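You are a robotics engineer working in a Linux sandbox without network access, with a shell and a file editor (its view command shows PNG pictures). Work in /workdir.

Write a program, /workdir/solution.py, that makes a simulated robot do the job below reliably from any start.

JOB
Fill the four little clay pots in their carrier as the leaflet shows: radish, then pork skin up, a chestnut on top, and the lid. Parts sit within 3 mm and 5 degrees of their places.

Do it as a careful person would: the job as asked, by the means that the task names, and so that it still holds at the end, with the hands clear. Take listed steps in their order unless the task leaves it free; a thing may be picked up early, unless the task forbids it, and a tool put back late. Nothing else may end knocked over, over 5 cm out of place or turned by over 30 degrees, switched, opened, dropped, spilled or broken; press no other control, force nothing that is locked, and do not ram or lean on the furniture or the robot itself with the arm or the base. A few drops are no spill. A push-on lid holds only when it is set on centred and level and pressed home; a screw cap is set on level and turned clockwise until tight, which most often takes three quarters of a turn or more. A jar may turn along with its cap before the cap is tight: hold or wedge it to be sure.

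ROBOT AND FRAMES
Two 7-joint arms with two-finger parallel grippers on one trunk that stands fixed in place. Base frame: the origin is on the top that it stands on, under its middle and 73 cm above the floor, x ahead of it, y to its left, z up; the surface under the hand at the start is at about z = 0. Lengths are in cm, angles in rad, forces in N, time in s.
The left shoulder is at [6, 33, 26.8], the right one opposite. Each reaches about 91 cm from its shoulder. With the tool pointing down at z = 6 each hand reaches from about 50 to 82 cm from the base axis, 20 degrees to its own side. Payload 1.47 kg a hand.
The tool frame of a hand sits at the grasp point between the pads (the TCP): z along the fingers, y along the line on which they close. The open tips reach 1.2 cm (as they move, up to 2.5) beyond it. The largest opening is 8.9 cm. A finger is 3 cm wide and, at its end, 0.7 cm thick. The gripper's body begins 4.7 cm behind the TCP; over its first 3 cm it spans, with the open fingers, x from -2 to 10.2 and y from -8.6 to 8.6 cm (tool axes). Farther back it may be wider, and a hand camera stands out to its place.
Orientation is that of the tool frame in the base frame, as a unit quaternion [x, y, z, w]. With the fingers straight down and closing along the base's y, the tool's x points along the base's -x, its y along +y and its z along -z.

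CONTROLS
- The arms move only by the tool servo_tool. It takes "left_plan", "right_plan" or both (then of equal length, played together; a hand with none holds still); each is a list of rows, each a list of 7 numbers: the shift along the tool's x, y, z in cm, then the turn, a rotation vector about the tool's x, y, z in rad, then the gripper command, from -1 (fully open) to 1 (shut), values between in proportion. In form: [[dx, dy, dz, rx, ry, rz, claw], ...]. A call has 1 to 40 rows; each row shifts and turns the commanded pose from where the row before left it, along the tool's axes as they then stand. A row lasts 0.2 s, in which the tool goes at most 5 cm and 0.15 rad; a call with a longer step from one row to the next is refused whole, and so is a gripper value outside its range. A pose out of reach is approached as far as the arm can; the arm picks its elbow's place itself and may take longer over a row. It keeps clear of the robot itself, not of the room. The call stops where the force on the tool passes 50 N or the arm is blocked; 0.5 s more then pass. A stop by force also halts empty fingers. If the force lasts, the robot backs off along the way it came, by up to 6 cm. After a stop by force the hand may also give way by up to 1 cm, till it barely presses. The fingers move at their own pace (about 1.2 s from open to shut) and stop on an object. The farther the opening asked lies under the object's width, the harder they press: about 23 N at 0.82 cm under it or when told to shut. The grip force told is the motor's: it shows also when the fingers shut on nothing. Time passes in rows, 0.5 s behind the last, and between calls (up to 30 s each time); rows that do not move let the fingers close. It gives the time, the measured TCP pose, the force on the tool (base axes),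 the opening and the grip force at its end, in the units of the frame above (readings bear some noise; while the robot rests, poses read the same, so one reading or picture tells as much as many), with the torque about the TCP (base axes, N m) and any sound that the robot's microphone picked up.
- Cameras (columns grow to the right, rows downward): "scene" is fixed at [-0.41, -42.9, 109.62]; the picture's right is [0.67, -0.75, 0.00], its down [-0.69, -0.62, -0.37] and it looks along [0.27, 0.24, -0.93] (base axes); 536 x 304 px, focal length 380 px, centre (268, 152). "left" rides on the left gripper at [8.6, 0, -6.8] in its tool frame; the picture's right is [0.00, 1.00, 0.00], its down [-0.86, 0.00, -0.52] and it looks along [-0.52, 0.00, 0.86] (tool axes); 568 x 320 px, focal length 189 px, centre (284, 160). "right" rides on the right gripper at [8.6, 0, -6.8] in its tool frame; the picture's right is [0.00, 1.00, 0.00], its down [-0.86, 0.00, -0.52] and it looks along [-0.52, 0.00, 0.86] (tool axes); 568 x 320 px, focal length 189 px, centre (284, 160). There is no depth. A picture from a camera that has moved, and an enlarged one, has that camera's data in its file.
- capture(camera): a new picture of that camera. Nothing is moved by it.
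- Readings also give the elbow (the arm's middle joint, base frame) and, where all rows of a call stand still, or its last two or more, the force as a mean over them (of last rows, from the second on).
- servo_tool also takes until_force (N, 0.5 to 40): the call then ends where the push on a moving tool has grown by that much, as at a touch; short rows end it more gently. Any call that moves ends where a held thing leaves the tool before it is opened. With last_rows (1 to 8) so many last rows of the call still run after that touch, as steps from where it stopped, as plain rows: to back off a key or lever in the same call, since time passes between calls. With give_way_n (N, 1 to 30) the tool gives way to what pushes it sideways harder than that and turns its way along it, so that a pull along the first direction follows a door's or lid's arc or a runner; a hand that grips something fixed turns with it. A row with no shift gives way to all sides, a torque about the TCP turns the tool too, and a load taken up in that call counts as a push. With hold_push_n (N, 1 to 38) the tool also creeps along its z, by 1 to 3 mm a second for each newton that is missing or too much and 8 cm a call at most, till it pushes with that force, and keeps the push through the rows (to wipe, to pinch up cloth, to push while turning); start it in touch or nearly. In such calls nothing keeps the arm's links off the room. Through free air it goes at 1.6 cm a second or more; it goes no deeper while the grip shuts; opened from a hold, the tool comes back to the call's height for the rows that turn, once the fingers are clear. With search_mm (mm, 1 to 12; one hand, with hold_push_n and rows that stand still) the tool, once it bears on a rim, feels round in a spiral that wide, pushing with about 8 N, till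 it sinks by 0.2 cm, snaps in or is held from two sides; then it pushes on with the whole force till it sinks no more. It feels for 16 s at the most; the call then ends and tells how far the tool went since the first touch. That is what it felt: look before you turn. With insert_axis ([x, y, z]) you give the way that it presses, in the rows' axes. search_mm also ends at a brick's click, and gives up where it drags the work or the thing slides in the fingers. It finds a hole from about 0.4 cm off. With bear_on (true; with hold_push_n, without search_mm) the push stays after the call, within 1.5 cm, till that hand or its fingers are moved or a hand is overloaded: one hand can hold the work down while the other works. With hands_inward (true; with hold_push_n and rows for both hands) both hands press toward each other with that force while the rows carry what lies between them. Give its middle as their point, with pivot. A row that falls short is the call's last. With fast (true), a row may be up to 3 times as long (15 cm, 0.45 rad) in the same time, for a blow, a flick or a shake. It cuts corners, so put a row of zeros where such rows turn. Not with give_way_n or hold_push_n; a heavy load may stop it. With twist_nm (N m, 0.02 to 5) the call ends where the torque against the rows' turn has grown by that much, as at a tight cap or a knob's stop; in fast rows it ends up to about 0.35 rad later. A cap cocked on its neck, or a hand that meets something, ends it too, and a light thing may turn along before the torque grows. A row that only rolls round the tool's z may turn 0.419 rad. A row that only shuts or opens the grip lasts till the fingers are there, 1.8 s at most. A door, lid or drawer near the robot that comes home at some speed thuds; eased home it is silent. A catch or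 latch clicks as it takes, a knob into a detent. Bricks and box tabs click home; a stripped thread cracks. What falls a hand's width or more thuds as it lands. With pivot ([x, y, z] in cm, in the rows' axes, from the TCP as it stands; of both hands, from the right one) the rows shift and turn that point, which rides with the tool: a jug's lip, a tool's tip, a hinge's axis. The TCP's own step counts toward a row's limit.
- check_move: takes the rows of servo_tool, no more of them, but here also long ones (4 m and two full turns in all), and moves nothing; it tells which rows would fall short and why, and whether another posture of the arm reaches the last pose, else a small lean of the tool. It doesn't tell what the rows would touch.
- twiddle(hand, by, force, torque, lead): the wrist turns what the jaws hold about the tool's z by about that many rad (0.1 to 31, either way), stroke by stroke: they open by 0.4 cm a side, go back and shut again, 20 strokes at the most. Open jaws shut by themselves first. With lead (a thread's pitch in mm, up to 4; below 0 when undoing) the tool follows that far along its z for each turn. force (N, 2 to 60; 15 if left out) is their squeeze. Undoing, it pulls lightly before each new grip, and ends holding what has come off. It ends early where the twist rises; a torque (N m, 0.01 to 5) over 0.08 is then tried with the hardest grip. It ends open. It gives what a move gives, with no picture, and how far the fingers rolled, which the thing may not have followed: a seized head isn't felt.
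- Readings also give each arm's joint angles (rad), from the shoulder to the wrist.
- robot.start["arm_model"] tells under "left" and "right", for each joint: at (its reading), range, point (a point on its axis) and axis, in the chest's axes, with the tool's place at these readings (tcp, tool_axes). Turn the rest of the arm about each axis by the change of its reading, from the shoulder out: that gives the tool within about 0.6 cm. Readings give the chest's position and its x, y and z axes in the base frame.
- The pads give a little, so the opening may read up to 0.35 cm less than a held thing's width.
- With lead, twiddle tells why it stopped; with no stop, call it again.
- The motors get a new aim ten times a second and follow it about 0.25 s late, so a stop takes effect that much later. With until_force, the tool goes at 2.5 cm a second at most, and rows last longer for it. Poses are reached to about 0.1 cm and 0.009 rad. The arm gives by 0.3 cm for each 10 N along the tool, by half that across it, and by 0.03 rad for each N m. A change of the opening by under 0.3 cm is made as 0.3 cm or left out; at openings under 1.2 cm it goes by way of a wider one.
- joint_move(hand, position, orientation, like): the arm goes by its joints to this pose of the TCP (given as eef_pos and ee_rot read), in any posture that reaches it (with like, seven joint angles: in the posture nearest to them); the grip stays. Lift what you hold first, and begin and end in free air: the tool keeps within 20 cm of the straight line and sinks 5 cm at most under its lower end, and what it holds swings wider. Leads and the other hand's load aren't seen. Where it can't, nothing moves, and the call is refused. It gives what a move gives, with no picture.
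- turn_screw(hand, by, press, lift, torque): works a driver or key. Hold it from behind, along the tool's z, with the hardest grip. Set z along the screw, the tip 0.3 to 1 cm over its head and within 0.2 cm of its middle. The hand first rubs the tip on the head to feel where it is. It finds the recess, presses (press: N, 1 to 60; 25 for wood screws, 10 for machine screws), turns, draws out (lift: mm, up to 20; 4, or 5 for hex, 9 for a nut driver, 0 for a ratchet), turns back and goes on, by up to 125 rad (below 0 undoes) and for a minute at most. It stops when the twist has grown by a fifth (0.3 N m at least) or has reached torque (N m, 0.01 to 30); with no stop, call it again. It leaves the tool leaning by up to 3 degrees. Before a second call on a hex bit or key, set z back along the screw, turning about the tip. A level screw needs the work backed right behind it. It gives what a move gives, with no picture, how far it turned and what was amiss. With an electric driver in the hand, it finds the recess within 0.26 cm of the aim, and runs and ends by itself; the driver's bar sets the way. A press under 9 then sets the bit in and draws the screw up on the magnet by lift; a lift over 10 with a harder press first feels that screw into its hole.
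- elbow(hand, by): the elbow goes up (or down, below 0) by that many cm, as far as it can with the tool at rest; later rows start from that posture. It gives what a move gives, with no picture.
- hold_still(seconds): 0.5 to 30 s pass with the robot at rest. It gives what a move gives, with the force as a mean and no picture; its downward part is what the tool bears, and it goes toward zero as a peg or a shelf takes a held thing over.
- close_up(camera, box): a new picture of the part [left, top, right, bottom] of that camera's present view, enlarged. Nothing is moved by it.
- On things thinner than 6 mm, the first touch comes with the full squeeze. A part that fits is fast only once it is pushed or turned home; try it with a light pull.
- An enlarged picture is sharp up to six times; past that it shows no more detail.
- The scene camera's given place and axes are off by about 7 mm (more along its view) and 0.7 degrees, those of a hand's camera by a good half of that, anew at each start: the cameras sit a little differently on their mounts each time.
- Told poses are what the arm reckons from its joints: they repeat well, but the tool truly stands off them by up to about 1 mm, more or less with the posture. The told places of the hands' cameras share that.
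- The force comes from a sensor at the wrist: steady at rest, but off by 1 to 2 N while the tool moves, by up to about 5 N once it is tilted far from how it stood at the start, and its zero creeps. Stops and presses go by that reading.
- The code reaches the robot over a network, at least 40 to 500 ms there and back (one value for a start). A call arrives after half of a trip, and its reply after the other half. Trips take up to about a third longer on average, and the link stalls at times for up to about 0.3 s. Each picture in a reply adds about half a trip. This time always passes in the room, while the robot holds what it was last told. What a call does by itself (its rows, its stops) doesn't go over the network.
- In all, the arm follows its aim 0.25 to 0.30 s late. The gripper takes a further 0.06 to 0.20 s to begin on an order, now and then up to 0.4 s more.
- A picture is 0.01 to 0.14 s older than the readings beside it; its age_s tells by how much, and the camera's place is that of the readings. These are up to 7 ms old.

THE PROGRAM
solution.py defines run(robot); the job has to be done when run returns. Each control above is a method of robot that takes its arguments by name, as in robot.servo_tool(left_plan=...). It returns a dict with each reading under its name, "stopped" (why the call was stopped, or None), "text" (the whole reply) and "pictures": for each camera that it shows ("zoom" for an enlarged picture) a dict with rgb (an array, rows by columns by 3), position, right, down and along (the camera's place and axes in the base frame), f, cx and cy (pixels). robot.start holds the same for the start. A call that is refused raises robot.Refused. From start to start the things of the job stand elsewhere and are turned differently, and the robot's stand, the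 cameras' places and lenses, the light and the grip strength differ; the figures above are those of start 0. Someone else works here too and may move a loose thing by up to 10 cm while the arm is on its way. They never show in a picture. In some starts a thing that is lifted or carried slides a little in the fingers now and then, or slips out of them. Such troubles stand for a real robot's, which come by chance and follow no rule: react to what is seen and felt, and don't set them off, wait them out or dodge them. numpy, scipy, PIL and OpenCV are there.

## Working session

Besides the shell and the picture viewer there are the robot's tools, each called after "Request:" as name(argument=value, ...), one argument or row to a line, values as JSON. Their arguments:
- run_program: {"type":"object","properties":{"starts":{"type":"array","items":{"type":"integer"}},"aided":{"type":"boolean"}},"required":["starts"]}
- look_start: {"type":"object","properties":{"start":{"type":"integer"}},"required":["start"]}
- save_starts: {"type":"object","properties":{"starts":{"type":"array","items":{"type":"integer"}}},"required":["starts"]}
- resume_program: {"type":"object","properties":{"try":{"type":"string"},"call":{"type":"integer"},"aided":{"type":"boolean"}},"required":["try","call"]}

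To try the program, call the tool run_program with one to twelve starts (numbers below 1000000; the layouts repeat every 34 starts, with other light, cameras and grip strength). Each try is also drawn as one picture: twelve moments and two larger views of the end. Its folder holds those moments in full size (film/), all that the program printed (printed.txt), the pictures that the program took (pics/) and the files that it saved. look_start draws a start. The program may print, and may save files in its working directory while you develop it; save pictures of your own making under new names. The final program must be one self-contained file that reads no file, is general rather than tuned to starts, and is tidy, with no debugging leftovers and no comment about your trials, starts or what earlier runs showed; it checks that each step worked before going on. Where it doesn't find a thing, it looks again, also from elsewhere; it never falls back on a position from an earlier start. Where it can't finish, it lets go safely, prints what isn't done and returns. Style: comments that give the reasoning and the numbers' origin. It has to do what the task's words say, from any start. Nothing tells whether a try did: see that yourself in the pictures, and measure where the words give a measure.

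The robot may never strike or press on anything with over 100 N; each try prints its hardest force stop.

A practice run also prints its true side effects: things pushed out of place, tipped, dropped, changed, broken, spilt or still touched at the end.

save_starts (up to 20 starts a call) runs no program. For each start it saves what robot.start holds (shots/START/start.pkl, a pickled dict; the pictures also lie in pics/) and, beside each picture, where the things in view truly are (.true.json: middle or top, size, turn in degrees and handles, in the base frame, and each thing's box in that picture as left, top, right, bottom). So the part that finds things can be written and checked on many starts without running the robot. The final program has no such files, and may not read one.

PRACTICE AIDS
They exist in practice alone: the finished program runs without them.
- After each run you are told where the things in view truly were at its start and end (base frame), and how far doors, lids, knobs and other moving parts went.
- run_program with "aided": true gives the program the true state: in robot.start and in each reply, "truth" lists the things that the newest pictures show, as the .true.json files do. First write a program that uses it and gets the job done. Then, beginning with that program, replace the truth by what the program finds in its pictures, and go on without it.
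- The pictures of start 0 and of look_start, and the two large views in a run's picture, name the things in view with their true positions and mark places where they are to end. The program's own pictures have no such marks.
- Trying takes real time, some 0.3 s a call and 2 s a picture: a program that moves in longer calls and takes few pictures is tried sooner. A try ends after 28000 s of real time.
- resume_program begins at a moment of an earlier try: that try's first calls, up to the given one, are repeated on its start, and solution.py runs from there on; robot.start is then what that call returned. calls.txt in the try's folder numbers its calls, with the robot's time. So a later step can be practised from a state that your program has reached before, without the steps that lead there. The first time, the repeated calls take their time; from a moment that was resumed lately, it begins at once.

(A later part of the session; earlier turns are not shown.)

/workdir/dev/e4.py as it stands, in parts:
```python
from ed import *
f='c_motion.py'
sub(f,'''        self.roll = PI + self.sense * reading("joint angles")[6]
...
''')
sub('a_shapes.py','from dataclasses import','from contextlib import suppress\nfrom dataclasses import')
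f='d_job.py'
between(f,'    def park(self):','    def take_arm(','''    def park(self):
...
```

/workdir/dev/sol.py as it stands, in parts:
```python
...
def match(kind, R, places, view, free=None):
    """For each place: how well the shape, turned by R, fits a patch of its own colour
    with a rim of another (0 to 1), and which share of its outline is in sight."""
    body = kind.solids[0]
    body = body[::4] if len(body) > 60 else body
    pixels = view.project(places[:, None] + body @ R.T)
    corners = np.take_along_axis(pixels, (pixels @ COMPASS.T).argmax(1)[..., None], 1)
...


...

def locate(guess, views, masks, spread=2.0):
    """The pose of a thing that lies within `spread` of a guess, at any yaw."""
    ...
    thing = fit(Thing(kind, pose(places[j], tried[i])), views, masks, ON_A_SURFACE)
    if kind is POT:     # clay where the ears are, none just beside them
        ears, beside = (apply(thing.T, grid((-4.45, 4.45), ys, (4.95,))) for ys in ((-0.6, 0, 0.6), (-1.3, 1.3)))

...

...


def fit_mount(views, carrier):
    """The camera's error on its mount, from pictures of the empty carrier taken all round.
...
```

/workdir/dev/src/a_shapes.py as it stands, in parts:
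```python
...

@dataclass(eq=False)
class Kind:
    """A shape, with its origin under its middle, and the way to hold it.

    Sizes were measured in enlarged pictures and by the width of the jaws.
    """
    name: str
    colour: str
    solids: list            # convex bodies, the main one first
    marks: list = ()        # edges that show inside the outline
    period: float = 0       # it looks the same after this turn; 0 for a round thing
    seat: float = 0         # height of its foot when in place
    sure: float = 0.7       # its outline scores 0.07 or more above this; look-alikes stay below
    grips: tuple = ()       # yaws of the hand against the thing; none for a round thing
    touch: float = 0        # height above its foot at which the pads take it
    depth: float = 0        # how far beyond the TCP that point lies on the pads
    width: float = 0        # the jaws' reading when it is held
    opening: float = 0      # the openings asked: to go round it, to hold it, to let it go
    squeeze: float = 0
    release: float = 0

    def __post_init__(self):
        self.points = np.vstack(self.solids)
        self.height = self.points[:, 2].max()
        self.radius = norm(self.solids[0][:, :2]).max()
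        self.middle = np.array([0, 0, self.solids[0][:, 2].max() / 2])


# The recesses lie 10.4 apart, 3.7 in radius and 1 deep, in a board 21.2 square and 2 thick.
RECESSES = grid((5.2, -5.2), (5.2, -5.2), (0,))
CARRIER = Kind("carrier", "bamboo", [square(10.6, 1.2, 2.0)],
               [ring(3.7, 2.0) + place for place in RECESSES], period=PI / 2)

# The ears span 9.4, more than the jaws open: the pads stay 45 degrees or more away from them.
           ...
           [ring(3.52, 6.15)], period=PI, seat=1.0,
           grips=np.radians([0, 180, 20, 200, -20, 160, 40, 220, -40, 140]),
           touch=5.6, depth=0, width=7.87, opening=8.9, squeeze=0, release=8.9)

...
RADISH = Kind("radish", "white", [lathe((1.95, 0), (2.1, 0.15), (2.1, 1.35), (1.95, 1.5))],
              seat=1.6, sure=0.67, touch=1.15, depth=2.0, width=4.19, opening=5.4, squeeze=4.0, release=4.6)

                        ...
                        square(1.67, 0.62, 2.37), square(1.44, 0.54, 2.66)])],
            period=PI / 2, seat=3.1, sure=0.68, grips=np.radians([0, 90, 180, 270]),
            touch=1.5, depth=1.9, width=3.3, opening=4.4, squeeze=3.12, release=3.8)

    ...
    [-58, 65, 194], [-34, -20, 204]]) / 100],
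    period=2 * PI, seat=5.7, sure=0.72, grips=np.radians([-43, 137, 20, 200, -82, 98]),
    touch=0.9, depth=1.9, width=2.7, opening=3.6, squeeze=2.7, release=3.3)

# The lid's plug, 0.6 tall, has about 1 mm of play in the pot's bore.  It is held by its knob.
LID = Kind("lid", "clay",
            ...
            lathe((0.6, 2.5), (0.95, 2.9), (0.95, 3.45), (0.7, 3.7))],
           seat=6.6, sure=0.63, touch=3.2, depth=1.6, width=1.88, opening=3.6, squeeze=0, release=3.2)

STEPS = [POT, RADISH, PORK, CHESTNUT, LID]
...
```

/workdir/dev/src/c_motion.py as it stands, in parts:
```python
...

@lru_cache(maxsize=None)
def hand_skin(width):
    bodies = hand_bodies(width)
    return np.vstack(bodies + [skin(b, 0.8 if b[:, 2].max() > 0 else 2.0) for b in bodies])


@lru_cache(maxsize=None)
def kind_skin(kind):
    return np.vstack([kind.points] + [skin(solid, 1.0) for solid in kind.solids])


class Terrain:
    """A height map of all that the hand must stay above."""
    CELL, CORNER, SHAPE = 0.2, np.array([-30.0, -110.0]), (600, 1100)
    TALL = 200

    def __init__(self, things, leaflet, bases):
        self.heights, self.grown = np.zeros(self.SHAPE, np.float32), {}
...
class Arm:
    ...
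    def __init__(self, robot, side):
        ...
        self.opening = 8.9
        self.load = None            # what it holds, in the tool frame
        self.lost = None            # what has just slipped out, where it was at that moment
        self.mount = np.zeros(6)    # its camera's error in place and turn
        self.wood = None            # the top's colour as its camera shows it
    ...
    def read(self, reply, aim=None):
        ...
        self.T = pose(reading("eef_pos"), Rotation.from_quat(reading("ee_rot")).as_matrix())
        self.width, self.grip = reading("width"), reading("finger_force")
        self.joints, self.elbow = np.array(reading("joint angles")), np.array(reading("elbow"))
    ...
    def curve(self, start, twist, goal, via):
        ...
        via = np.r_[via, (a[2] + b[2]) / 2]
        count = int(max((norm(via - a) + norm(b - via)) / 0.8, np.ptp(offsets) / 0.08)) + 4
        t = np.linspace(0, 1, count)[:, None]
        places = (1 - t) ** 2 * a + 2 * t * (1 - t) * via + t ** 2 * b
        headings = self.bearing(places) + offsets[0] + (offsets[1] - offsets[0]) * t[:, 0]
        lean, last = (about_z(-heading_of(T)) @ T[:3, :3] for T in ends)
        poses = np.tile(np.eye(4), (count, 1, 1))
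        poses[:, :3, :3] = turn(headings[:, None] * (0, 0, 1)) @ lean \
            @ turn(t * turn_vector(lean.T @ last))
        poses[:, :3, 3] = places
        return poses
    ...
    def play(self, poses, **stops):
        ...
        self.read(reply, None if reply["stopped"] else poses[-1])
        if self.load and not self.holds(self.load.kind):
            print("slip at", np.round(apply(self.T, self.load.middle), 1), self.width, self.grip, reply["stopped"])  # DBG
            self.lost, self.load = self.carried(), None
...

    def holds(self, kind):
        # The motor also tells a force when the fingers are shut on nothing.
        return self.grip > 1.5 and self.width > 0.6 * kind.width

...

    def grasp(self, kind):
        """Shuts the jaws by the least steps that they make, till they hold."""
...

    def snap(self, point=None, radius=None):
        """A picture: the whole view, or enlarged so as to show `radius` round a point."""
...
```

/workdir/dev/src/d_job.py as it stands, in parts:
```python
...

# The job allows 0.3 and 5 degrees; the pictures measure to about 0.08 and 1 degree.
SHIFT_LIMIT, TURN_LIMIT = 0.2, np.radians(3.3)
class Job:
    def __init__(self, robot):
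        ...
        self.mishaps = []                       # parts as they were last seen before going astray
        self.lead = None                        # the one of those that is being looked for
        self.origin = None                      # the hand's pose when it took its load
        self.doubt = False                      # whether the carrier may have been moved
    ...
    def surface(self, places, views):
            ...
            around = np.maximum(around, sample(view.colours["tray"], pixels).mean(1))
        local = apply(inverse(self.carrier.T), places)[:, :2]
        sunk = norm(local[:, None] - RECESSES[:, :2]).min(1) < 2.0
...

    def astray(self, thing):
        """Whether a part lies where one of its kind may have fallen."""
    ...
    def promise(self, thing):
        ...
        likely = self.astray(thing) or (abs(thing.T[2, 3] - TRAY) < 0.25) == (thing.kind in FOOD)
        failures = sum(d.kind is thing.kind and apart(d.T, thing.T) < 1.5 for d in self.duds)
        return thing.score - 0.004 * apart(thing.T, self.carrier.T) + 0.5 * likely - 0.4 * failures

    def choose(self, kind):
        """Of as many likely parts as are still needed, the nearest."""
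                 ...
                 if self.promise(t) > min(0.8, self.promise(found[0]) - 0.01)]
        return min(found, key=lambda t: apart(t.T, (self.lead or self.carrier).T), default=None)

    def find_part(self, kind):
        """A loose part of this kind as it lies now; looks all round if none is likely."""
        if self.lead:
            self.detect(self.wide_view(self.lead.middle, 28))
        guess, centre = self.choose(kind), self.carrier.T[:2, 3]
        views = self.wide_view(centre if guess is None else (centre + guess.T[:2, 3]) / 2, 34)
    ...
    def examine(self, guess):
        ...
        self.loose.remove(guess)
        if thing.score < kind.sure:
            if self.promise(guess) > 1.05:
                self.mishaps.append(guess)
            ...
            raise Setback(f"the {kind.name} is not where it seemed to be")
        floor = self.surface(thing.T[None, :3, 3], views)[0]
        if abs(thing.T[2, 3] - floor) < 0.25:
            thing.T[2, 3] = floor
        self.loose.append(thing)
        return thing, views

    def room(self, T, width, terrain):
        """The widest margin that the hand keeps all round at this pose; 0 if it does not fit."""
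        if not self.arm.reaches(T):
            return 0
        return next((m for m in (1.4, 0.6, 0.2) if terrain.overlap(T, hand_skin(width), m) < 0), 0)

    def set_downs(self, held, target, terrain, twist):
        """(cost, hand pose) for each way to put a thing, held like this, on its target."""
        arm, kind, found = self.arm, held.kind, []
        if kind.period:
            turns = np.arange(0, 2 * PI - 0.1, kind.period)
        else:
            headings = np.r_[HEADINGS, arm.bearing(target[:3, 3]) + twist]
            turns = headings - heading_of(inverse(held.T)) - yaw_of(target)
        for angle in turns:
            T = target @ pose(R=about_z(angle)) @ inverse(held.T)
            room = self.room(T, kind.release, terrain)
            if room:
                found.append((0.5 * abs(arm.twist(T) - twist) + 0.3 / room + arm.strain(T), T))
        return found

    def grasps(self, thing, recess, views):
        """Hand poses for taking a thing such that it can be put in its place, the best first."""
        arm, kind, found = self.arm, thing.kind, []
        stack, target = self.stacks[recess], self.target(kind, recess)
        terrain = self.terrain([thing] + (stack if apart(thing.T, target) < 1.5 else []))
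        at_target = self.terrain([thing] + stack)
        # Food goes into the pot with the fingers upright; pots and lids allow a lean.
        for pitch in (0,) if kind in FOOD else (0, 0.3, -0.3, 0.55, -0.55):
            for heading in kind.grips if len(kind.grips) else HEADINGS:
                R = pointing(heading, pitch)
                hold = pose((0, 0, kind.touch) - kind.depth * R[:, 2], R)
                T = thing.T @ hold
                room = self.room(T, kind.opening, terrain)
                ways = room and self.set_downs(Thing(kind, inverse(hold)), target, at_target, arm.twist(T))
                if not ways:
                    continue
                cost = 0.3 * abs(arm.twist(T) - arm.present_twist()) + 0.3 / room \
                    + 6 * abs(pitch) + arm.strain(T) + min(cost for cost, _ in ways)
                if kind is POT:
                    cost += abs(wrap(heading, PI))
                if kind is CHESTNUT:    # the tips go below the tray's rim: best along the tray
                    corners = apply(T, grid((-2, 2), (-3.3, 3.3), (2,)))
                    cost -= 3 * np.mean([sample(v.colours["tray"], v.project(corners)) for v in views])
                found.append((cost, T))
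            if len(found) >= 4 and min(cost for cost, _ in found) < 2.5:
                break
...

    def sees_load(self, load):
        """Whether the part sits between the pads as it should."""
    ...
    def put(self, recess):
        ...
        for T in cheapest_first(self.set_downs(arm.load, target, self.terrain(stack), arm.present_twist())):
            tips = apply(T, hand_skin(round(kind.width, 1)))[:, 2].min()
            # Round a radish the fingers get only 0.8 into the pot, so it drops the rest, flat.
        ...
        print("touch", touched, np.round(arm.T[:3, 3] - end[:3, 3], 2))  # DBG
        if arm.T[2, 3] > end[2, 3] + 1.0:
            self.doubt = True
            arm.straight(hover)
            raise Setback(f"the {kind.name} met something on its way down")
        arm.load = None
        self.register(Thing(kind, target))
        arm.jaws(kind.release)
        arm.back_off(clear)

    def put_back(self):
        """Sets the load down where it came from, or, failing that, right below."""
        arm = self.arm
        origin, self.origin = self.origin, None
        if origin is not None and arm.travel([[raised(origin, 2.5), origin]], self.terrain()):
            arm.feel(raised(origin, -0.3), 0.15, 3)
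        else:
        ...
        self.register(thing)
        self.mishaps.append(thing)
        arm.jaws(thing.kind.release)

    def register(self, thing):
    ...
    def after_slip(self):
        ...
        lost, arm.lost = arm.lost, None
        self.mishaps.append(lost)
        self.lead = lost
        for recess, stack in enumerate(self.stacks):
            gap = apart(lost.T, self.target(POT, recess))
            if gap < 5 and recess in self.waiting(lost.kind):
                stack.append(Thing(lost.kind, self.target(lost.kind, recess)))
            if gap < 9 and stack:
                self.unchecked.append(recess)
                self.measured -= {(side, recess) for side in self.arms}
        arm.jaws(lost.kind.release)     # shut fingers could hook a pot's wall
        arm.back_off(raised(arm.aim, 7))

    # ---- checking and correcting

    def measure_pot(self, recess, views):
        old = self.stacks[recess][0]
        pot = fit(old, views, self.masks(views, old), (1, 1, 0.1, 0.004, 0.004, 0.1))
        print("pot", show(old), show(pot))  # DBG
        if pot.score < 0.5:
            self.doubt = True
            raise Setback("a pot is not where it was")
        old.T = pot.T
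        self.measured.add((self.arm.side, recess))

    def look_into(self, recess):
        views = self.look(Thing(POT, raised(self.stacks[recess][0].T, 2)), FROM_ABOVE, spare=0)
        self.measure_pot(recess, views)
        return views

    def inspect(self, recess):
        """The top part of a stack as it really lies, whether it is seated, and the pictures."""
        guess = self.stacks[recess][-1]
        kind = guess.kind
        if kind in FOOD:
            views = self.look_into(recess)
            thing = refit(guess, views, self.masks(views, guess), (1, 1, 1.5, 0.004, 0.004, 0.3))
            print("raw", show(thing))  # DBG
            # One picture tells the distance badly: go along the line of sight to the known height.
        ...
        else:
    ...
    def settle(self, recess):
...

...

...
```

View /workdir/dev/img/lay.png

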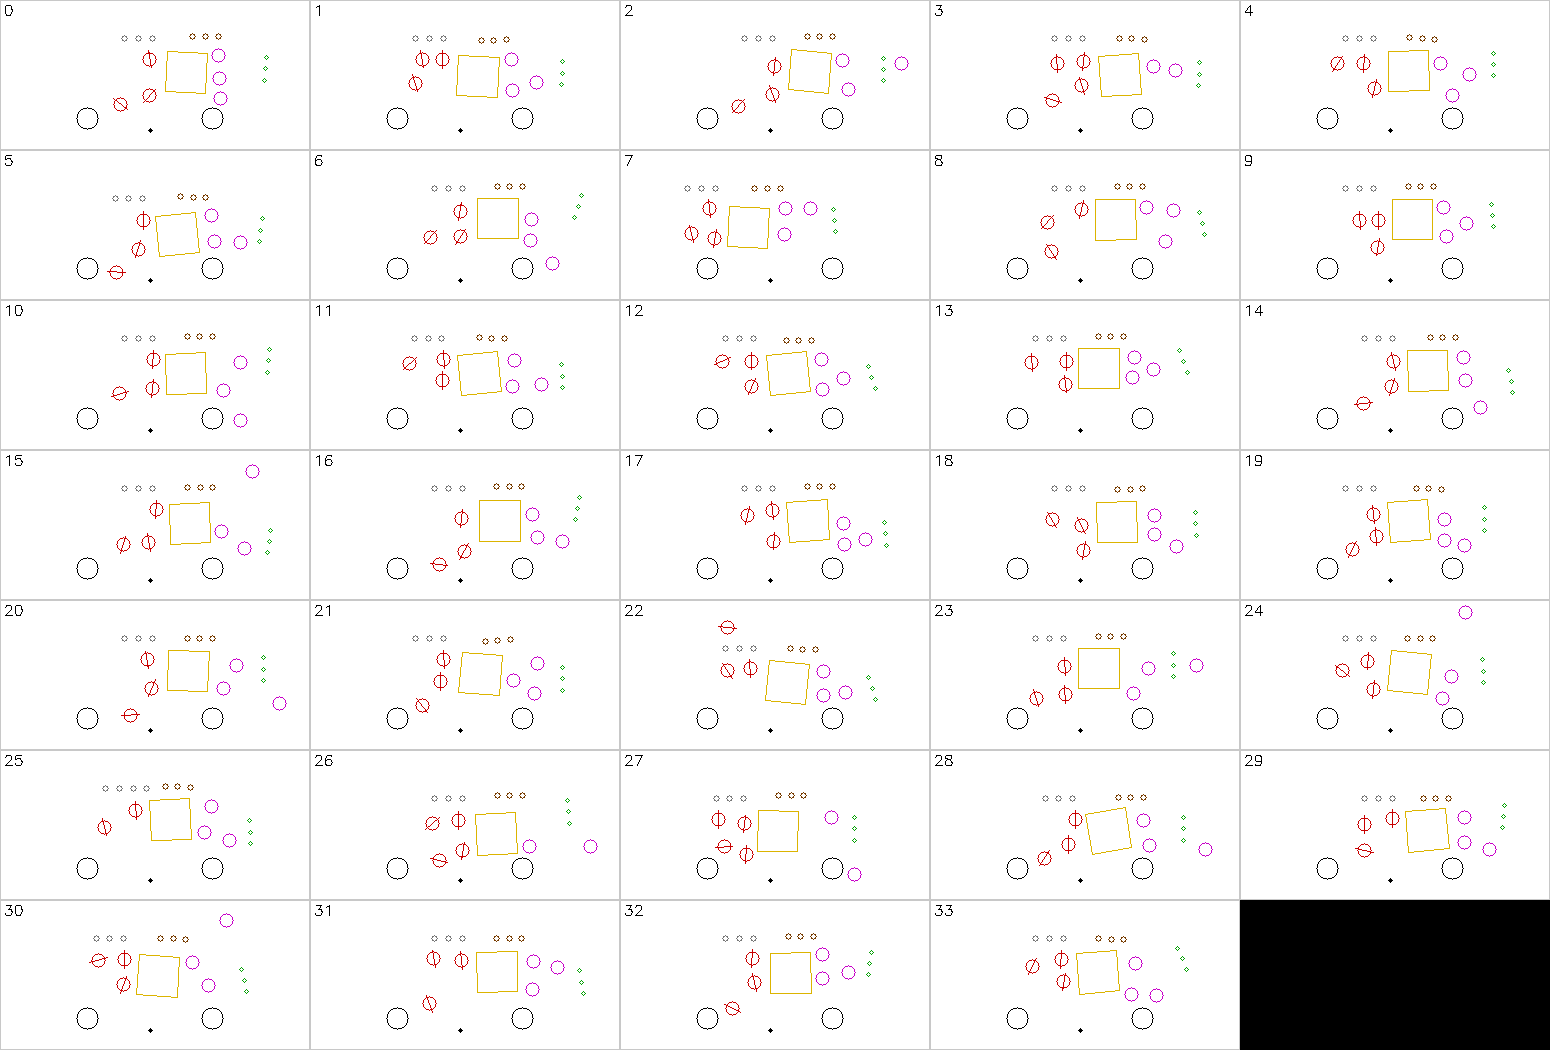

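```bash
cd /workdir/dev; cp -r src src_v34; cat src/*.py > sol.py; cat > t7.py <<'E'
from rep import *
import re
ims=[]; prof=[]
for s in (24,25,28,29,31,32):
    L=load('31.%d'%s); txt=open(glob.glob('/workdir/runs/031_start%d'%s)[0]+'/log.txt').read()
    for i,l in enumerate(L[:-2]):
        if l['point'] is None or l['load']: continue
        ts=[t for t in things(L[i+1]) if t.kind is PORK and t.T[2,3]<1 and norm(t.middle-l['point'])<1.5 and t.score>0.7]
        if not ts or L[i+1]['point'] is None or l['width']<8: continue
        if L[i+1]['width']>8: continue
        t=ts[0]; v=view(l); zs=np.arange(0.1,2.66,0.123)
        P=[]
        for k in range(4):
            n=t.T[:3,:3]@about_z(k*PI/2)[:,0]; e=v.camera[:3,3]-t.middle; e/=norm(e)
            if n@e>0.3:
                pts=apply(t.T,grid((1.68,),(-.8,-.4,0,.4,.8),zs)@about_z(k*PI/2).T)
                P.append(sample(v.tones,v.project(pts)).reshape(5,-1,3).mean(0))
        if P: prof.append(np.mean(P,0))
        if len(ims)<6 and (len(prof)%4==1): ims.append(v.rgb[...,::-1].copy())
prof=np.array(prof); print(prof.shape)
np.set_printoptions(precision=2,suppress=True,linewidth=200)
print(zs); 
for c in range(3): print(prof[...,c].mean(0)); print(prof[...,c].std(0))
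tile(ims,3,0.8)
E
python3 t7.py
```

```text
(23, 21, 3)
[0.1  0.22 0.35 0.47 0.59 0.71 0.84 0.96 1.08 1.21 1.33 1.45 1.58 1.7  1.82 1.95 2.07 2.19 2.31 2.44 2.56]
[0.08 0.08 0.08 0.14 0.25 0.27 0.2  0.18 0.27 0.38 0.35 0.21 0.09 0.02 0.   0.02 0.07 0.11 0.22 0.38 0.46]
[0.03 0.03 0.04 0.05 0.07 0.05 0.06 0.09 0.08 0.05 0.09 0.08 0.04 0.04 0.06 0.07 0.08 0.12 0.14 0.1  0.05]
[ 0.91  0.91  0.91  0.82  0.51  0.2   0.09  0.12  0.22  0.16 -0.06 -0.19 -0.21 -0.18 -0.16 -0.12 -0.12 -0.17 -0.26 -0.27 -0.2 ]
[0.08 0.08 0.09 0.13 0.23 0.29 0.3  0.29 0.23 0.19 0.22 0.2  0.16 0.12 0.11 0.12 0.15 0.21 0.21 0.16 0.15]
[-1.02 -1.07 -1.1  -1.07 -0.99 -0.94 -0.81 -0.73 -0.8  -0.95 -0.93 -0.77 -0.57 -0.42 -0.34 -0.35 -0.43 -0.53 -0.71 -0.86 -0.84]
[0.24 0.24 0.25 0.23 0.2  0.21 0.23 0.26 0.25 0.2  0.19 0.19 0.19 0.23 0.27 0.27 0.26 0.27 0.31 0.28 0.28]
```

View /workdir/dev/img/t.png

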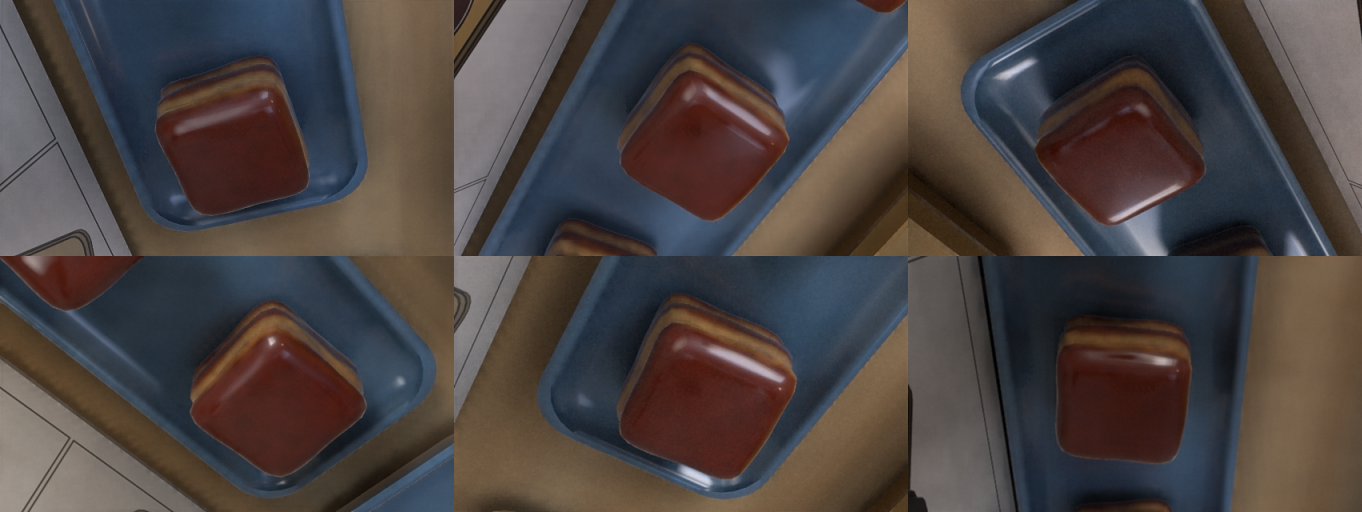

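```bash
cd /workdir/dev; cat > e5.py <<'E'
from ed import *
A,B,C,D='a_shapes.py','b_vision.py','c_motion.py','d_job.py'
between(A,'@dataclass(eq=False)\nclass Kind','    def __post_init__','''@dataclass(eq=False)
class Grip:
    """A way to hold a thing."""
    touch: float            # height above its foot at which the pads take it
    depth: float            # how far beyond the TCP that point lies on the pads
    width: float            # the jaws' reading when it is held
    opening: float          # the openings asked: to go round it, to hold it, to let it go
    squeeze: float
    release: float
    yaws: tuple = tuple(range(0, 360, 15))      # of the hand against the thing, in degrees

    def hold(self, yaw, pitch, deeper=0.0):
        """The hand's pose in the thing's own frame."""
        R = pointing(np.radians(yaw), pitch)
        return pose((0, 0, self.touch) - (self.depth - deeper) * R[:, 2], R)


@dataclass(eq=False)
class Kind:
    """A shape, with its origin under its middle, and the ways to hold it.

    Sizes were measured in enlarged pictures and by the width of the jaws.
    """
    name: str
    colour: str
    solids: list            # convex bodies, the main one first
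    marks: list = ()        # edges that show inside the outline
    period: float = 0       # it looks the same after this turn; 0 for a round thing
    seat: float = 0         # height of its foot when in place
    sure: float = 0.7       # its outline scores 0.07 or more above this; look-alikes stay below
    grips: list = ()        # the first one puts it in place; others serve when it has toppled

''')
sub(A,'''           grips=np.radians([0, 180, 20, 200, -20, 160, 40, 220, -40, 140]),
           touch=5.6, depth=0, width=7.87, opening=8.9, squeeze=0, release=8.9)''',
'''           grips=[Grip(5.6, 0, 7.87, 8.9, 0, 8.9, (0, 180, 20, 200, -20, 160, 40, 220, -40, 140)),
                  Grip(2.8, 0.9, 7.7, 8.9, 0, 8.9)])''')
sub(A,'touch=1.15, depth=2.0, width=4.19, opening=5.4, squeeze=4.0, release=4.6)','grips=[Grip(1.15, 2.0, 4.19, 5.4, 4.0, 4.6)])')
sub(A,''' grips=np.radians([0, 90, 180, 270]),
            touch=1.5, depth=1.9, width=3.3, opening=4.4, squeeze=3.12, release=3.8)''','''
            grips=[Grip(1.5, 1.9, 3.3, 4.4, 3.12, 3.8, (0, 90, 180, 270))])''')
sub(A,''' grips=np.radians([-43, 137, 20, 200, -82, 98]),
    touch=0.9, depth=1.9, width=2.7, opening=3.6, squeeze=2.7, release=3.3)''','''
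    grips=[Grip(0.9, 1.9, 2.7, 3.6, 2.7, 3.3, (-43, 137, 20, 200, -82, 98))])''')
sub(A,'''seat=6.6, sure=0.63, touch=3.2, depth=1.6, width=1.88, opening=3.6, squeeze=0, release=3.2)''',
'''seat=6.6, sure=0.63,
           grips=[Grip(3.2, 1.6, 1.88, 3.6, 0, 3.2), Grip(0.8, 0.9, 7.95, 8.9, 0, 8.9)])''')
sub(A,'It is held by its knob.','It is held by its knob,\n# or across its rim when the knob is underneath.')

# ---- motion
sub(C,'''        self.load = None            # what it holds, in the tool frame
''','''        self.load = None            # what it holds, in the tool frame
        self.grip = None            # and how
''')
sub(C,'self.width, self.grip = reading','self.width, self.pinch = reading')
sub(C,'not self.holds(self.load.kind)','not self.holds()')
sub(C,'self.width, self.grip, reply["stopped"]','self.width, self.pinch, reply["stopped"]')
sub(C,'def holds(self, kind):','def holds(self):')
sub(C,'self.grip > 1.5 and self.width > 0.6 * kind.width','self.pinch > 1.5 and self.width > 0.6 * self.grip.width')
between(C,'    def grasp(self, kind):','    def snap','''    def grasp(self, grip):
        """Shuts the jaws by the least steps that they make, till they hold."""
        self.grip = grip
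        for step in range(3):
            self.jaws(max(grip.squeeze - 0.3 * step, 0))
            if self.pinch > 2.8:
                break
        return self.holds() and abs(self.width - grip.width) < 0.35

''')
sub(C,'''        count = int(max((norm(via - a) + norm(b - via)) / 0.8, np.ptp(offsets) / 0.08)) + 4
''','''        lean, last = (about_z(-heading_of(T)) @ T[:3, :3] for T in ends)
        tipping = turn_vector(lean.T @ last)
        count = int(max((norm(via - a) + norm(b - via)) / 0.8,
                        np.hypot(np.ptp(offsets), norm(tipping)) / 0.08)) + 4
''')
sub(C,'''        lean, last = (about_z(-heading_of(T)) @ T[:3, :3] for T in ends)
        poses = np.tile(np.eye(4), (count, 1, 1))
        poses[:, :3, :3] = turn(headings[:, None] * (0, 0, 1)) @ lean \\
            @ turn(t * turn_vector(lean.T @ last))
''','''        poses = np.tile(np.eye(4), (count, 1, 1))
        poses[:, :3, :3] = turn(headings[:, None] * (0, 0, 1)) @ lean @ turn(t * tipping)
''')
sub(C,'''class Terrain:''','''@lru_cache(maxsize=None)
def kind_faces(kind):
    return [ConvexHull(solid).equations for solid in kind.solids]


@lru_cache(maxsize=None)
def goes_round(kind, grip, yaw, pitch, deeper):
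    """Whether the hand, coming along its fingers, gets to this hold touching only with its pads."""
    hold = grip.hold(yaw, pitch, deeper)
    clouds = [hand_skin(grip.opening) - (0, 0, back) for back in (0, 1, 2, 3)]
    points = apply(hold, np.vstack(clouds + [hand_skin(round(grip.width + 0.8, 1))]))
    points = points[norm(points - kind.middle) < 7]
    return not any(((points @ faces[:, :3].T + faces[:, 3]).max(1) < 0.2).any()
                   for faces in kind_faces(kind))


class Terrain:''')

# ---- vision
sub(B,'''    """For each place: how well the shape, turned by R, fits a patch of its own colour
    with a rim of another (0 to 1), and which share of its outline is in sight."""''','''    """For each place: how well the shape, turned by R (one for all, or one each), fits a patch
    of its own colour with a rim of another (0 to 1), and which share of its outline is in sight."""''')
sub(B,'places[:, None] + body @ R.T)','places[:, None] + body @ np.swapaxes(R, -1, -2))')
between(B,'    if kind is POT:     # clay where the ears are','    if kind is CHESTNUT:\n        thing = max','''    if kind is POT:
        thing = fit(with_ears(thing, views), views, masks, ON_A_SURFACE, (0.35, 0.25))
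''')
sub(B,'''def locate(guess''','''def with_ears(pot, views):
    """The pot turned so that there is clay where its ears are, and none just beside them."""
    def clay(T, sideways):
        points = apply(T, grid((-4.45, 4.45), sideways, (4.95,)))
        return sum(np.mean(sample(view.colours["clay"], view.project(points))
                           * view.sees(view.project(points))) for view in views)

    return max((spun(pot, angle) for angle in np.arange(0, PI, 0.03)),
               key=lambda t: clay(t.T, (-0.6, 0, 0.6)) - clay(t.T, (-1.3, 1.3)))


def tipped(thing, vector):
    """The same thing turned about its middle, by a turn given in its own axes."""
    R, middle = turn(vector), thing.kind.middle
    return Thing(thing.kind, thing.T @ pose(middle - R @ middle, R), thing.score, thing.extent)


def skin_side(pork, views):
    """Above 0 if the model has the skin on the true side.  Pork has nearly the same outline
    either way up, but on its sides a pale band of fat lies 0.6 to 1.1 under the skin."""
    total = 0
    for view, side in itertools.product(views, range(4)):
        T = spun(pork, side * PI / 2).T
        sight = view.camera[:3, 3] - pork.middle
        facing = max(T[:3, 0] @ sight / norm(sight) - 0.25, 0)
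        bands = apply(T, grid((1.68,), (-0.8, -0.4, 0, 0.4, 0.8), (1.65, 1.85, 2.05, 1.0, 0.8, 0.6)))
        pixels = view.project(bands)
        pale = (sample(view.tones, pixels) @ (-1, 0, 1)).reshape(5, 2, 3).mean((0, 2))
        total += facing * view.sees(pixels).all() * (pale[0] - pale[1])
    return total


def locate(guess''')
sub(B,'''def fit_mount(''','''def candidates(kind, centre, spread, views, terrain):
    """Rough poses of a thing that rests on the terrain, in any attitude, within `spread` of
    a point.  Random poses are tried; the best ones are kept and shaken, less each round."""
    random, count = np.random.default_rng(0), 6000
    shell = kind.points[::3] - kind.middle
    poses = np.tile(np.eye(4), (count, 1, 1))       # these have their origin at the thing's middle
    poses[:, :3, :3] = Rotation.from_quat(random.normal(size=(count, 4))).as_matrix()
    poses[:, :2, 3] = centre[:2] + random.uniform(-spread, spread, (count, 2))
    poses[:, 2, 3] = terrain.overlap(poses, 0.8 * shell, 0) + random.uniform(0, 1.5, count)
    for shake in (0.9, 0.6, 0.4, 0.3, 0.2, 0.15, 0):
        R = poses[:, :3, :3]
        values, weight = match_views(kind, R, poses[:, :3, 3] - R @ kind.middle, views)
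        sunk = np.maximum(terrain.overlap(poses, 0.5 * shell, 0), 0)
        afloat = np.maximum(-terrain.overlap(poses, shell, 0.6, RIM) - 0.4, 0)
        values = values * np.minimum(weight / 2, 1) - 0.3 * (sunk + afloat)
        # Keeping the best of each small cell keeps rival places and attitudes alive.
        order = np.argsort(-values)
        cells = np.round(np.c_[poses[order, :3, 3] / 1.5, R[order, :, 2] * 2.5])
        best = poses[order[np.sort(np.unique(cells, axis=0, return_index=True)[1])[:120]]]
        poses = np.repeat(best, 20, 0)
        noise = shake * random.normal(size=(len(poses), 6)) * (np.arange(len(poses)) % 20 > 0)[:, None]
        poses[:, :3, 3] += noise[:, :3]
        poses[:, :3, :3] = turn(0.6 * noise[:, 3:]) @ poses[:, :3, :3]
    return [Thing(kind, T @ pose(-kind.middle)) for T in best]


def locate_toppled(guesses, views, others):
    """The best fit from rough poses, each also taken the other way up."""
    kind, loosely = guesses[0].kind, (1, 1, 1, 0.4, 0.4, 0.4)

    def refined(things, reaches, keep):
        fits = [fit(t, views, [view.free_of(others, t) for view in views], loosely, reaches)
                for t in things]
        # A pose that is mostly hidden is easily matched by chance.
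        return sorted(fits, key=lambda t: t.score * min(t.extent, 40 * len(views)), reverse=True)[:keep]

    best = refined(guesses + [tipped(t, (PI, 0, 0)) for t in guesses], (0.5, 0.3, 0.2), 4)
    if kind is POT:
        best = [spun(t, a) for t in best[:2] for a in np.arange(0, PI, PI / 10)]
    elif kind is PORK:
        best += [tipped(t, v) for t in best for v in np.vstack([np.eye(3)[:2], -np.eye(3)[:2]]) * PI / 2]
    elif kind is CHESTNUT:      # nearly a ball: only a close fit tells how it lies
        best += [tipped(best[0], v) for v in Rotation.create_group("I").as_rotvec()]
    thing = refined(refined(best, (0.35, 0.25, 0.15), 4), (0.15, 0.12, 0.1), 1)[0]
    if kind is PORK and skin_side(thing, views) < 0 or kind is RADISH and thing.T[2, 2] < 0:
        thing = refined([tipped(thing, (PI, 0, 0))], (0.15, 0.12, 0.1), 1)[0]
    return thing


def fit_mount(''')

# ---- job
sub(D,'''        self.lead = None                        # the one of those that is being looked for
''','''        self.leads = []                         # those of them that have yet to be followed up
''')
sub(D,'''    def astray(self''','''    def lose(self, thing):
        self.mishaps.append(thing)
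        self.leads.append(thing)

    def failures(self, thing):
        return sum(d.kind is thing.kind and apart(d.T, thing.T) < 1.5 for d in self.duds)

    def astray(self''')
between(D,'        failures = sum(d.kind is thing.kind and apart(d.T, thing.T) < 1.5 for d in self.duds)\n        return thing.score','    def choose','''        return thing.score - 0.004 * apart(thing.T, self.carrier.T) + 0.5 * likely \\
            - 0.4 * self.failures(thing)

''')
sub(D,'(self.lead or self.carrier).T','self.carrier.T')
sub(D,'''        if self.lead:
            self.detect(self.wide_view(self.lead.middle, 28))
''','')
between(D,'        if thing.score < kind.sure:\n            if self.promise','    def room','''        floor = self.surface(thing.T[None, :3, 3], views)[0]
        print("skin %.2f" % skin_side(thing, views)) if kind is PORK else 0  # DBG
        if thing.score < kind.sure or kind is PORK and skin_side(thing, views) < 0:
            if self.promise(guess) > 1.05 or self.astray(guess) and not self.failures(guess):
                self.lose(guess)
            self.duds.append(guess)
            raise Setback(f"the {kind.name} does not lie as it seemed to")
        if abs(thing.T[2, 3] - floor) < 0.25:
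            thing.T[2, 3] = floor
        self.loose.append(thing)
        return thing, views

''')
between(D,'    def set_downs','    def sees_load','''    def set_downs(self, held, target, terrain, twist):
        """(cost, hand pose) for each way to put a thing, held like this, on its target."""
        arm, kind, found = self.arm, held.kind, []
        if kind.period:
            turns = np.arange(0, 2 * PI - 0.1, kind.period)
        else:
            headings = np.r_[HEADINGS, arm.bearing(target[:3, 3]) + twist]
            turns = headings - heading_of(inverse(held.T)) - yaw_of(target)
        for angle in turns:
            T = target @ pose(R=about_z(angle)) @ inverse(held.T)
            room = self.room(T, kind.grips[0].release, terrain)
            if room:
                found.append((0.5 * abs(arm.twist(T) - twist) + 0.3 / room + arm.strain(T), T))
        return found

    def grasps(self, thing, recess, views):
        """Ways (above, round it) to take a thing so that it can be put in its place, best first."""
        arm, kind, grip, found = self.arm, thing.kind, thing.kind.grips[0], []
        stack, target = self.stacks[recess], self.target(kind, recess)
        terrain = self.terrain([thing] + (stack if apart(thing.T, target) < 1.5 else []))
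        at_target = self.terrain([thing] + stack)
        # Leaning the fingers takes the wrist out from the arm's foot.  A pot's bore allows little.
        for pitch in (0, 0.12, -0.12) if kind in FOOD else (0, 0.3, -0.3, 0.55, -0.55):
            for yaw in grip.yaws:
                hold = grip.hold(yaw, pitch)
                T = thing.T @ hold
                room = self.room(T, grip.opening, terrain)
                ways = room and self.set_downs(Thing(kind, inverse(hold)), target, at_target, arm.twist(T))
                if not ways:
                    continue
                cost = 0.3 * abs(arm.twist(T) - arm.present_twist()) + 0.3 / room + arm.strain(T) \\
                    + min(cost for cost, _ in ways) + abs(pitch) * (14 if kind in FOOD else 6)
                if kind is POT:
                    cost += abs(wrap(np.radians(yaw), PI))
                if kind is CHESTNUT:    # the tips go below the tray's rim: best along the tray
                    corners = apply(T, grid((-2, 2), (-3.3, 3.3), (2,)))
                    cost -= 3 * np.mean([sample(v.colours["tray"], v.project(corners)) for v in views])
                rise = pose(thing.T[:3, 2] * (kind.height - grip.touch + grip.depth + 3.3))
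                found.append((cost, [rise @ T, T]))
            if len(found) >= 4 and min(cost for cost, _ in found) < 2.5:
                break
        return cheapest_first(found)

    def pick(self, thing, grip, ways):
        arm, kind = self.arm, thing.kind
        arm.opening = grip.opening
        way = arm.travel(ways, self.terrain())
        if way is None:
            raise OutOfReach(f"found no way to take the {kind.name}")
        hover, grasp = way
        if abs(arm.width - grip.opening) > 0.3:
            arm.jaws(grip.opening)
        if arm.feel(grasp, 0.5, 3):
            short, back = norm(arm.T[:3, 3] - grasp[:3, 3]), (hover - grasp)[:3, 3]
            print("touch at pick", np.round(arm.T[:3, 3] - grasp[:3, 3], 2))  # DBG
            if short > 0.45:
                arm.back_off(hover)
                raise Setback(f"the fingers met something on their way to the {kind.name}")
            arm.straight(pose(back * (short + 0.12) / norm(back)) @ grasp)    # a rim: grip higher
        taken = arm.grasp(grip)
        print("gripped", kind.name, arm.width, arm.pinch, "at", np.round(arm.T[:3, 3], 2))  # DBG
        load = Thing(kind, inverse(arm.T) @ thing.T, thing.score)
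        across = apply(load.T, kind.solids[0])[:, 1]
        load.T[1, 3] -= (across.min() + across.max()) / 2       # the jaws centre it
        if not (taken and self.sees_load(load)):
            arm.jaws(grip.opening)
            arm.back_off(hover)
            raise Setback(f"the fingers did not get hold of the {kind.name}")
        self.loose.remove(thing)
        arm.load, self.origin = load, arm.aim

''')
sub(D,'hand_skin(round(kind.width, 1))','hand_skin(round(arm.grip.width, 1))')
between(D,'        if arm.T[2, 3] > end[2, 3] + 1.0:','    def put_back','''        if arm.T[2, 3] > end[2, 3] + 1.0:
            # Round food it may be the fingers that bear on the pot.  Clay has slid in the grip
            # and stands on something: it is safer let go than lifted again.
            self.doubt = True
            if kind in FOOD:
                arm.straight(hover)
            else:
                arm.lost, arm.load = arm.carried(), None
            raise Setback(f"the {kind.name} met something on its way down")
        arm.load = None
        self.register(Thing(kind, target))
        arm.jaws(arm.grip.release)
        arm.back_off(clear)

''')
sub(D,'''        self.mishaps.append(thing)
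        arm.jaws(thing.kind.release)
''','''        self.mishaps.append(thing)
        arm.jaws(arm.grip.release)
''')
between(D,'        self.mishaps.append(lost)\n        self.lead = lost','    # ---- checking','''        for recess, stack in enumerate(self.stacks):
            gap = apart(lost.T, self.target(POT, recess))
            if gap < 9:
                self.measured -= {(side, recess) for side in self.arms}
            if gap < 5 and recess in self.waiting(lost.kind):
                stack.append(Thing(lost.kind, self.target(lost.kind, recess)))
                self.unchecked.insert(0, recess)
            elif gap < 9 and stack and recess not in self.unchecked:
                self.unchecked.append(recess)
        if not any(apart(lost.T, stack[-1].T) < 5 and stack[-1].score == 0 for stack in self.stacks if stack):
            self.lose(lost)
        arm.jaws(arm.grip.release)      # shut fingers could hook a pot's wall
        arm.back_off(raised(arm.aim, 7))

    # ---- a part that has gone astray

    def look_round(self, point, radius):
        """Enlarged pictures from above and from three sides."""
        arm, distance = self.arm, 14 + radius / 2
        views = self.view_from(self.camera_poses(point, FROM_ABOVE, distance), point, radius)
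        for twist in (1.1, PI, 2 * PI - 1.1)[::1 if arm.present_twist() < PI else -1]:
            headings = arm.bearing(point) + twist + np.array([0, 0.4, -0.4])
            views += self.view_from(self.camera_poses(point, ASLANT, distance, headings), point, radius)
        if len(views) < 2:
            raise OutOfReach("found no way to look round a lost part")
        return views

    def search(self, lead):
        """The part as it lies now, in whatever attitude, if it is near where it was last seen."""
        kind, known = lead.kind, [t for t in self.loose if apart(t.T, lead.T) > 1.5]
        self.loose = list(known)
        self.detect(self.wide_view(lead.middle, 28), kind)
        news = [t for t in self.loose if t not in known and apart(t.T, lead.T) < 18]
        self.loose = [t for t in self.loose if t not in news]       # they may be bits of it
        hints = sorted((t for t in news if t.kind is kind), key=lambda t: -t.score)[:2]
        terrain = self.terrain()
        for hint, spread in [(t, 3) for t in hints] + [(lead, 7)]:
            point = hint.middle
            point[2] = terrain.under(point, 2.0).clip(0, 7) + kind.middle[2]
            views = self.look_round(point, spread + kind.radius)
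            guesses = candidates(kind, point, spread, views, terrain)[:16]
            thing = locate_toppled(guesses, views, self.things())
            print("search", show(hint), show(thing), thing.extent)  # DBG
            if thing.score > kind.sure - 0.2:
                views += self.look(thing, ASLANT, FROM_ABOVE)
                thing = locate_toppled([thing] + guesses[:4], views, self.things())
                print("closer", show(thing), thing.extent)  # DBG
            if thing.score > kind.sure - 0.07:
                self.loose = [t for t in self.loose if norm(t.middle - thing.middle) > kind.radius]
                return thing
        return None

    def grabs(self, thing, grip):
        """(cost, way) for taking a thing however it lies, such that the hand can stand it up."""
        arm, kind, terrain, found = self.arm, thing.kind, self.terrain([thing]), []
        chance = np.random.default_rng(len(self.duds))      # after a failure, another way comes first
        for yaw, pitch, deeper in itertools.product(grip.yaws, np.radians(range(-180, 180, 10)), (0, 0.7)):
            T = thing.T @ grip.hold(yaw, pitch, deeper)
            if T[2, 2] > -0.45 or abs(T[2, 1]) > 0.6 or not self.room(T, grip.opening, terrain):
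                continue
            room = min(self.room(T @ pose((0, 0, -back)), grip.opening, terrain) for back in (0, 3, 7))
            if room and goes_round(kind, grip, yaw, pitch, deeper):
                left = abs(pitch - np.clip(pitch, *LEANS))
                cost = 4 * left + np.arccos(-T[2, 2]) + 0.5 * abs(pitch) + 2 * abs(T[2, 1]) - deeper \\
                    + 0.3 / room + arm.strain(T) + chance.random() * self.failures(thing)
                found.append((cost, [T @ pose((0, 0, -7)), T]))
        return found

    def bare_spots(self, thing):
        """Places near a thing where the pictures show nothing but the top, 7 cm all round."""
        arm, (x, y) = self.arm, self.carrier.T[:2, 3]
        places = grid(np.arange(16, self.leaflet[0] - 12, 2), np.arange(y - 40, y + 40, 2), (0,))
        terrain = self.terrain([thing])
        places = places[terrain.under(places, 6.0) == 0]
        # The arm leans its hand best about 40 from the shoulder.
        costs = norm(places - thing.T[:3, 3]) + 2 * abs(norm((places - arm.shoulder)[:, :2]) - 38) \\
            + 5 * terrain.under(places, 11.0).clip(0, 8)
        places = places[np.argsort(costs)]
        discs = places[:, None] + np.vstack([ring(radius, 0, 16) for radius in (1, 2.5, 4, 5.5, 7)])
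        bare, seen = np.zeros((2, len(places)), bool)
        for _ in range(3):
            for view in self.wide_view(places[np.argmin(seen)], 30):
                pixels = view.project(discs)
                tone = norm(sample(view.tones, pixels) * TONE_WEIGHTS * (1, 1, 0.3))
                bare |= ((tone < 0.2) & view.sees(pixels)).mean(1) > 0.95
                seen |= view.sees(pixels).all(1)
            if bare.any():
                return places[bare][:12]
        raise OutOfReach("found no bare place on the top")

    def set_aside(self, thing):
        """Sets a part on the bare top, as nearly upright as the hand can lean.  It falls onto
        its foot from there; one that lay upside down has to be taken a second time."""
        arm, kind = self.arm, thing.kind
        options = [(grip, self.grabs(thing, grip)) for grip in kind.grips]
        grip, found = min(options, key=lambda option: min([np.inf] + [cost for cost, _ in option[1]]))
        if not found:
            raise OutOfReach(f"the fingers find no room round the {kind.name}")
        spots = self.bare_spots(thing)
        self.pick(thing, grip, cheapest_first(found))
        up = arm.load.T[:3, 2]
        wanted, terrain, found = np.arctan2(up[0], -up[2]), self.terrain(), []
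        print("aside", show(thing), "pitch %.2f" % wanted, spots[0])  # DBG
        for (rank, spot), heading, share in itertools.product(enumerate(spots), HEADINGS[::2], (1, 0.7)):
            R = pointing(heading, share * np.clip(wanted, *LEANS))
            T = pose(spot - R @ arm.load.middle, R)
            T = raised(T, -apply(T, arm.cloud())[:, 2].min())
            if self.room(raised(T, 0.1), grip.opening, terrain) > 0.2:
                cost = 0.3 * abs(arm.twist(T) - arm.present_twist()) + arm.strain(T) + 0.1 * rank \\
                    + 8 * (1 - share) * abs(wanted)
                found.append((cost, [raised(T, 3), raised(T, 0.1), raised(T, 0.5) @ pose((0, 0, -7))]))
        way = arm.travel(cheapest_first(found), terrain)
        if way is None:
            raise OutOfReach(f"found no way to set the {kind.name} down")
        arm.feel(way[1], 0.2, 3)
        thing, arm.load = arm.carried(), None
        self.loose.append(thing)
        self.lose(thing)
        arm.jaws(grip.opening)
        arm.back_off(way[2])

    def retrieve(self):
        """Finds a lost part, and sees to it that it stands upright where it can be taken."""
        thing = self.search(self.leads[-1])
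        if thing is None:
            self.leads.pop()
            return
        self.loose.append(thing)
        if tilt_of(thing.T) < 0.12 and thing.T[2, 3] < CARRIER.height + 0.3:
            thing.T = pose(thing.T[:3, 3], about_z(yaw_of(thing.T)))
            self.leads.pop()
            return
        self.leads[-1] = thing
        try:
            self.set_aside(thing)
        except Setback:
            self.duds.append(thing)
            raise
        finally:
            if thing not in self.loose:
                self.leads.remove(thing)
        raise Setback(f"the {thing.kind.name} had toppled")

''')
sub(D,'''            self.lead = stack.pop()
            self.mishaps.append(self.lead)
''','''            self.lose(stack.pop())
''')
sub(D,'self.pick(thing, self.grasps(thing, recess, views))\n        except Setback:\n            self.loose.remove','self.pick(thing, kind.grips[0], self.grasps(thing, recess, views))\n        except Setback:\n            self.loose.remove')
between(D,'''        thing, views = self.examine(guess)
        try:''','    def take_handy_arm','''        thing, views = self.examine(guess)
        ways = self.grasps(thing, recess, views)
        try:
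            if self.failures(thing) > bool(ways):
                self.set_aside(thing)
                raise Setback(f"the {kind.name} lay out of the way")
            self.pick(thing, kind.grips[0], ways)
        except Setback:
            self.duds.append(thing)
            raise
        self.put(recess)

''')
sub(D,'''        elif self.unchecked:
''','''        elif self.leads:
            self.take_handy_arm()
            self.retrieve()
        elif self.unchecked:
''')
sub(D,'''# The job allows 0.3''','''# Leaning farther than this, the hand's housing or its camera would come down on the top.
LEANS = -1.05, 0.6

# The job allows 0.3''')
E
PYTHONPATH=. python3 e5.py && cat src/*.py > sol.py && python3 -c "import sol" && grep -n "lead\b\|kind\.\(touch\|depth\|width\|opening\|squeeze\|release\)" src/*.py
```

```text
src/d_job.py:547:    def search(self, lead):
src/d_job.py:549:        kind, known = lead.kind, [t for t in self.loose if apart(t.T, lead.T) > 1.5]
src/d_job.py:551:        self.detect(self.wide_view(lead.middle, 28), kind)
src/d_job.py:552:        news = [t for t in self.loose if t not in known and apart(t.T, lead.T) < 18]
src/d_job.py:556:        for hint, spread in [(t, 3) for t in hints] + [(lead, 7)]:
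```

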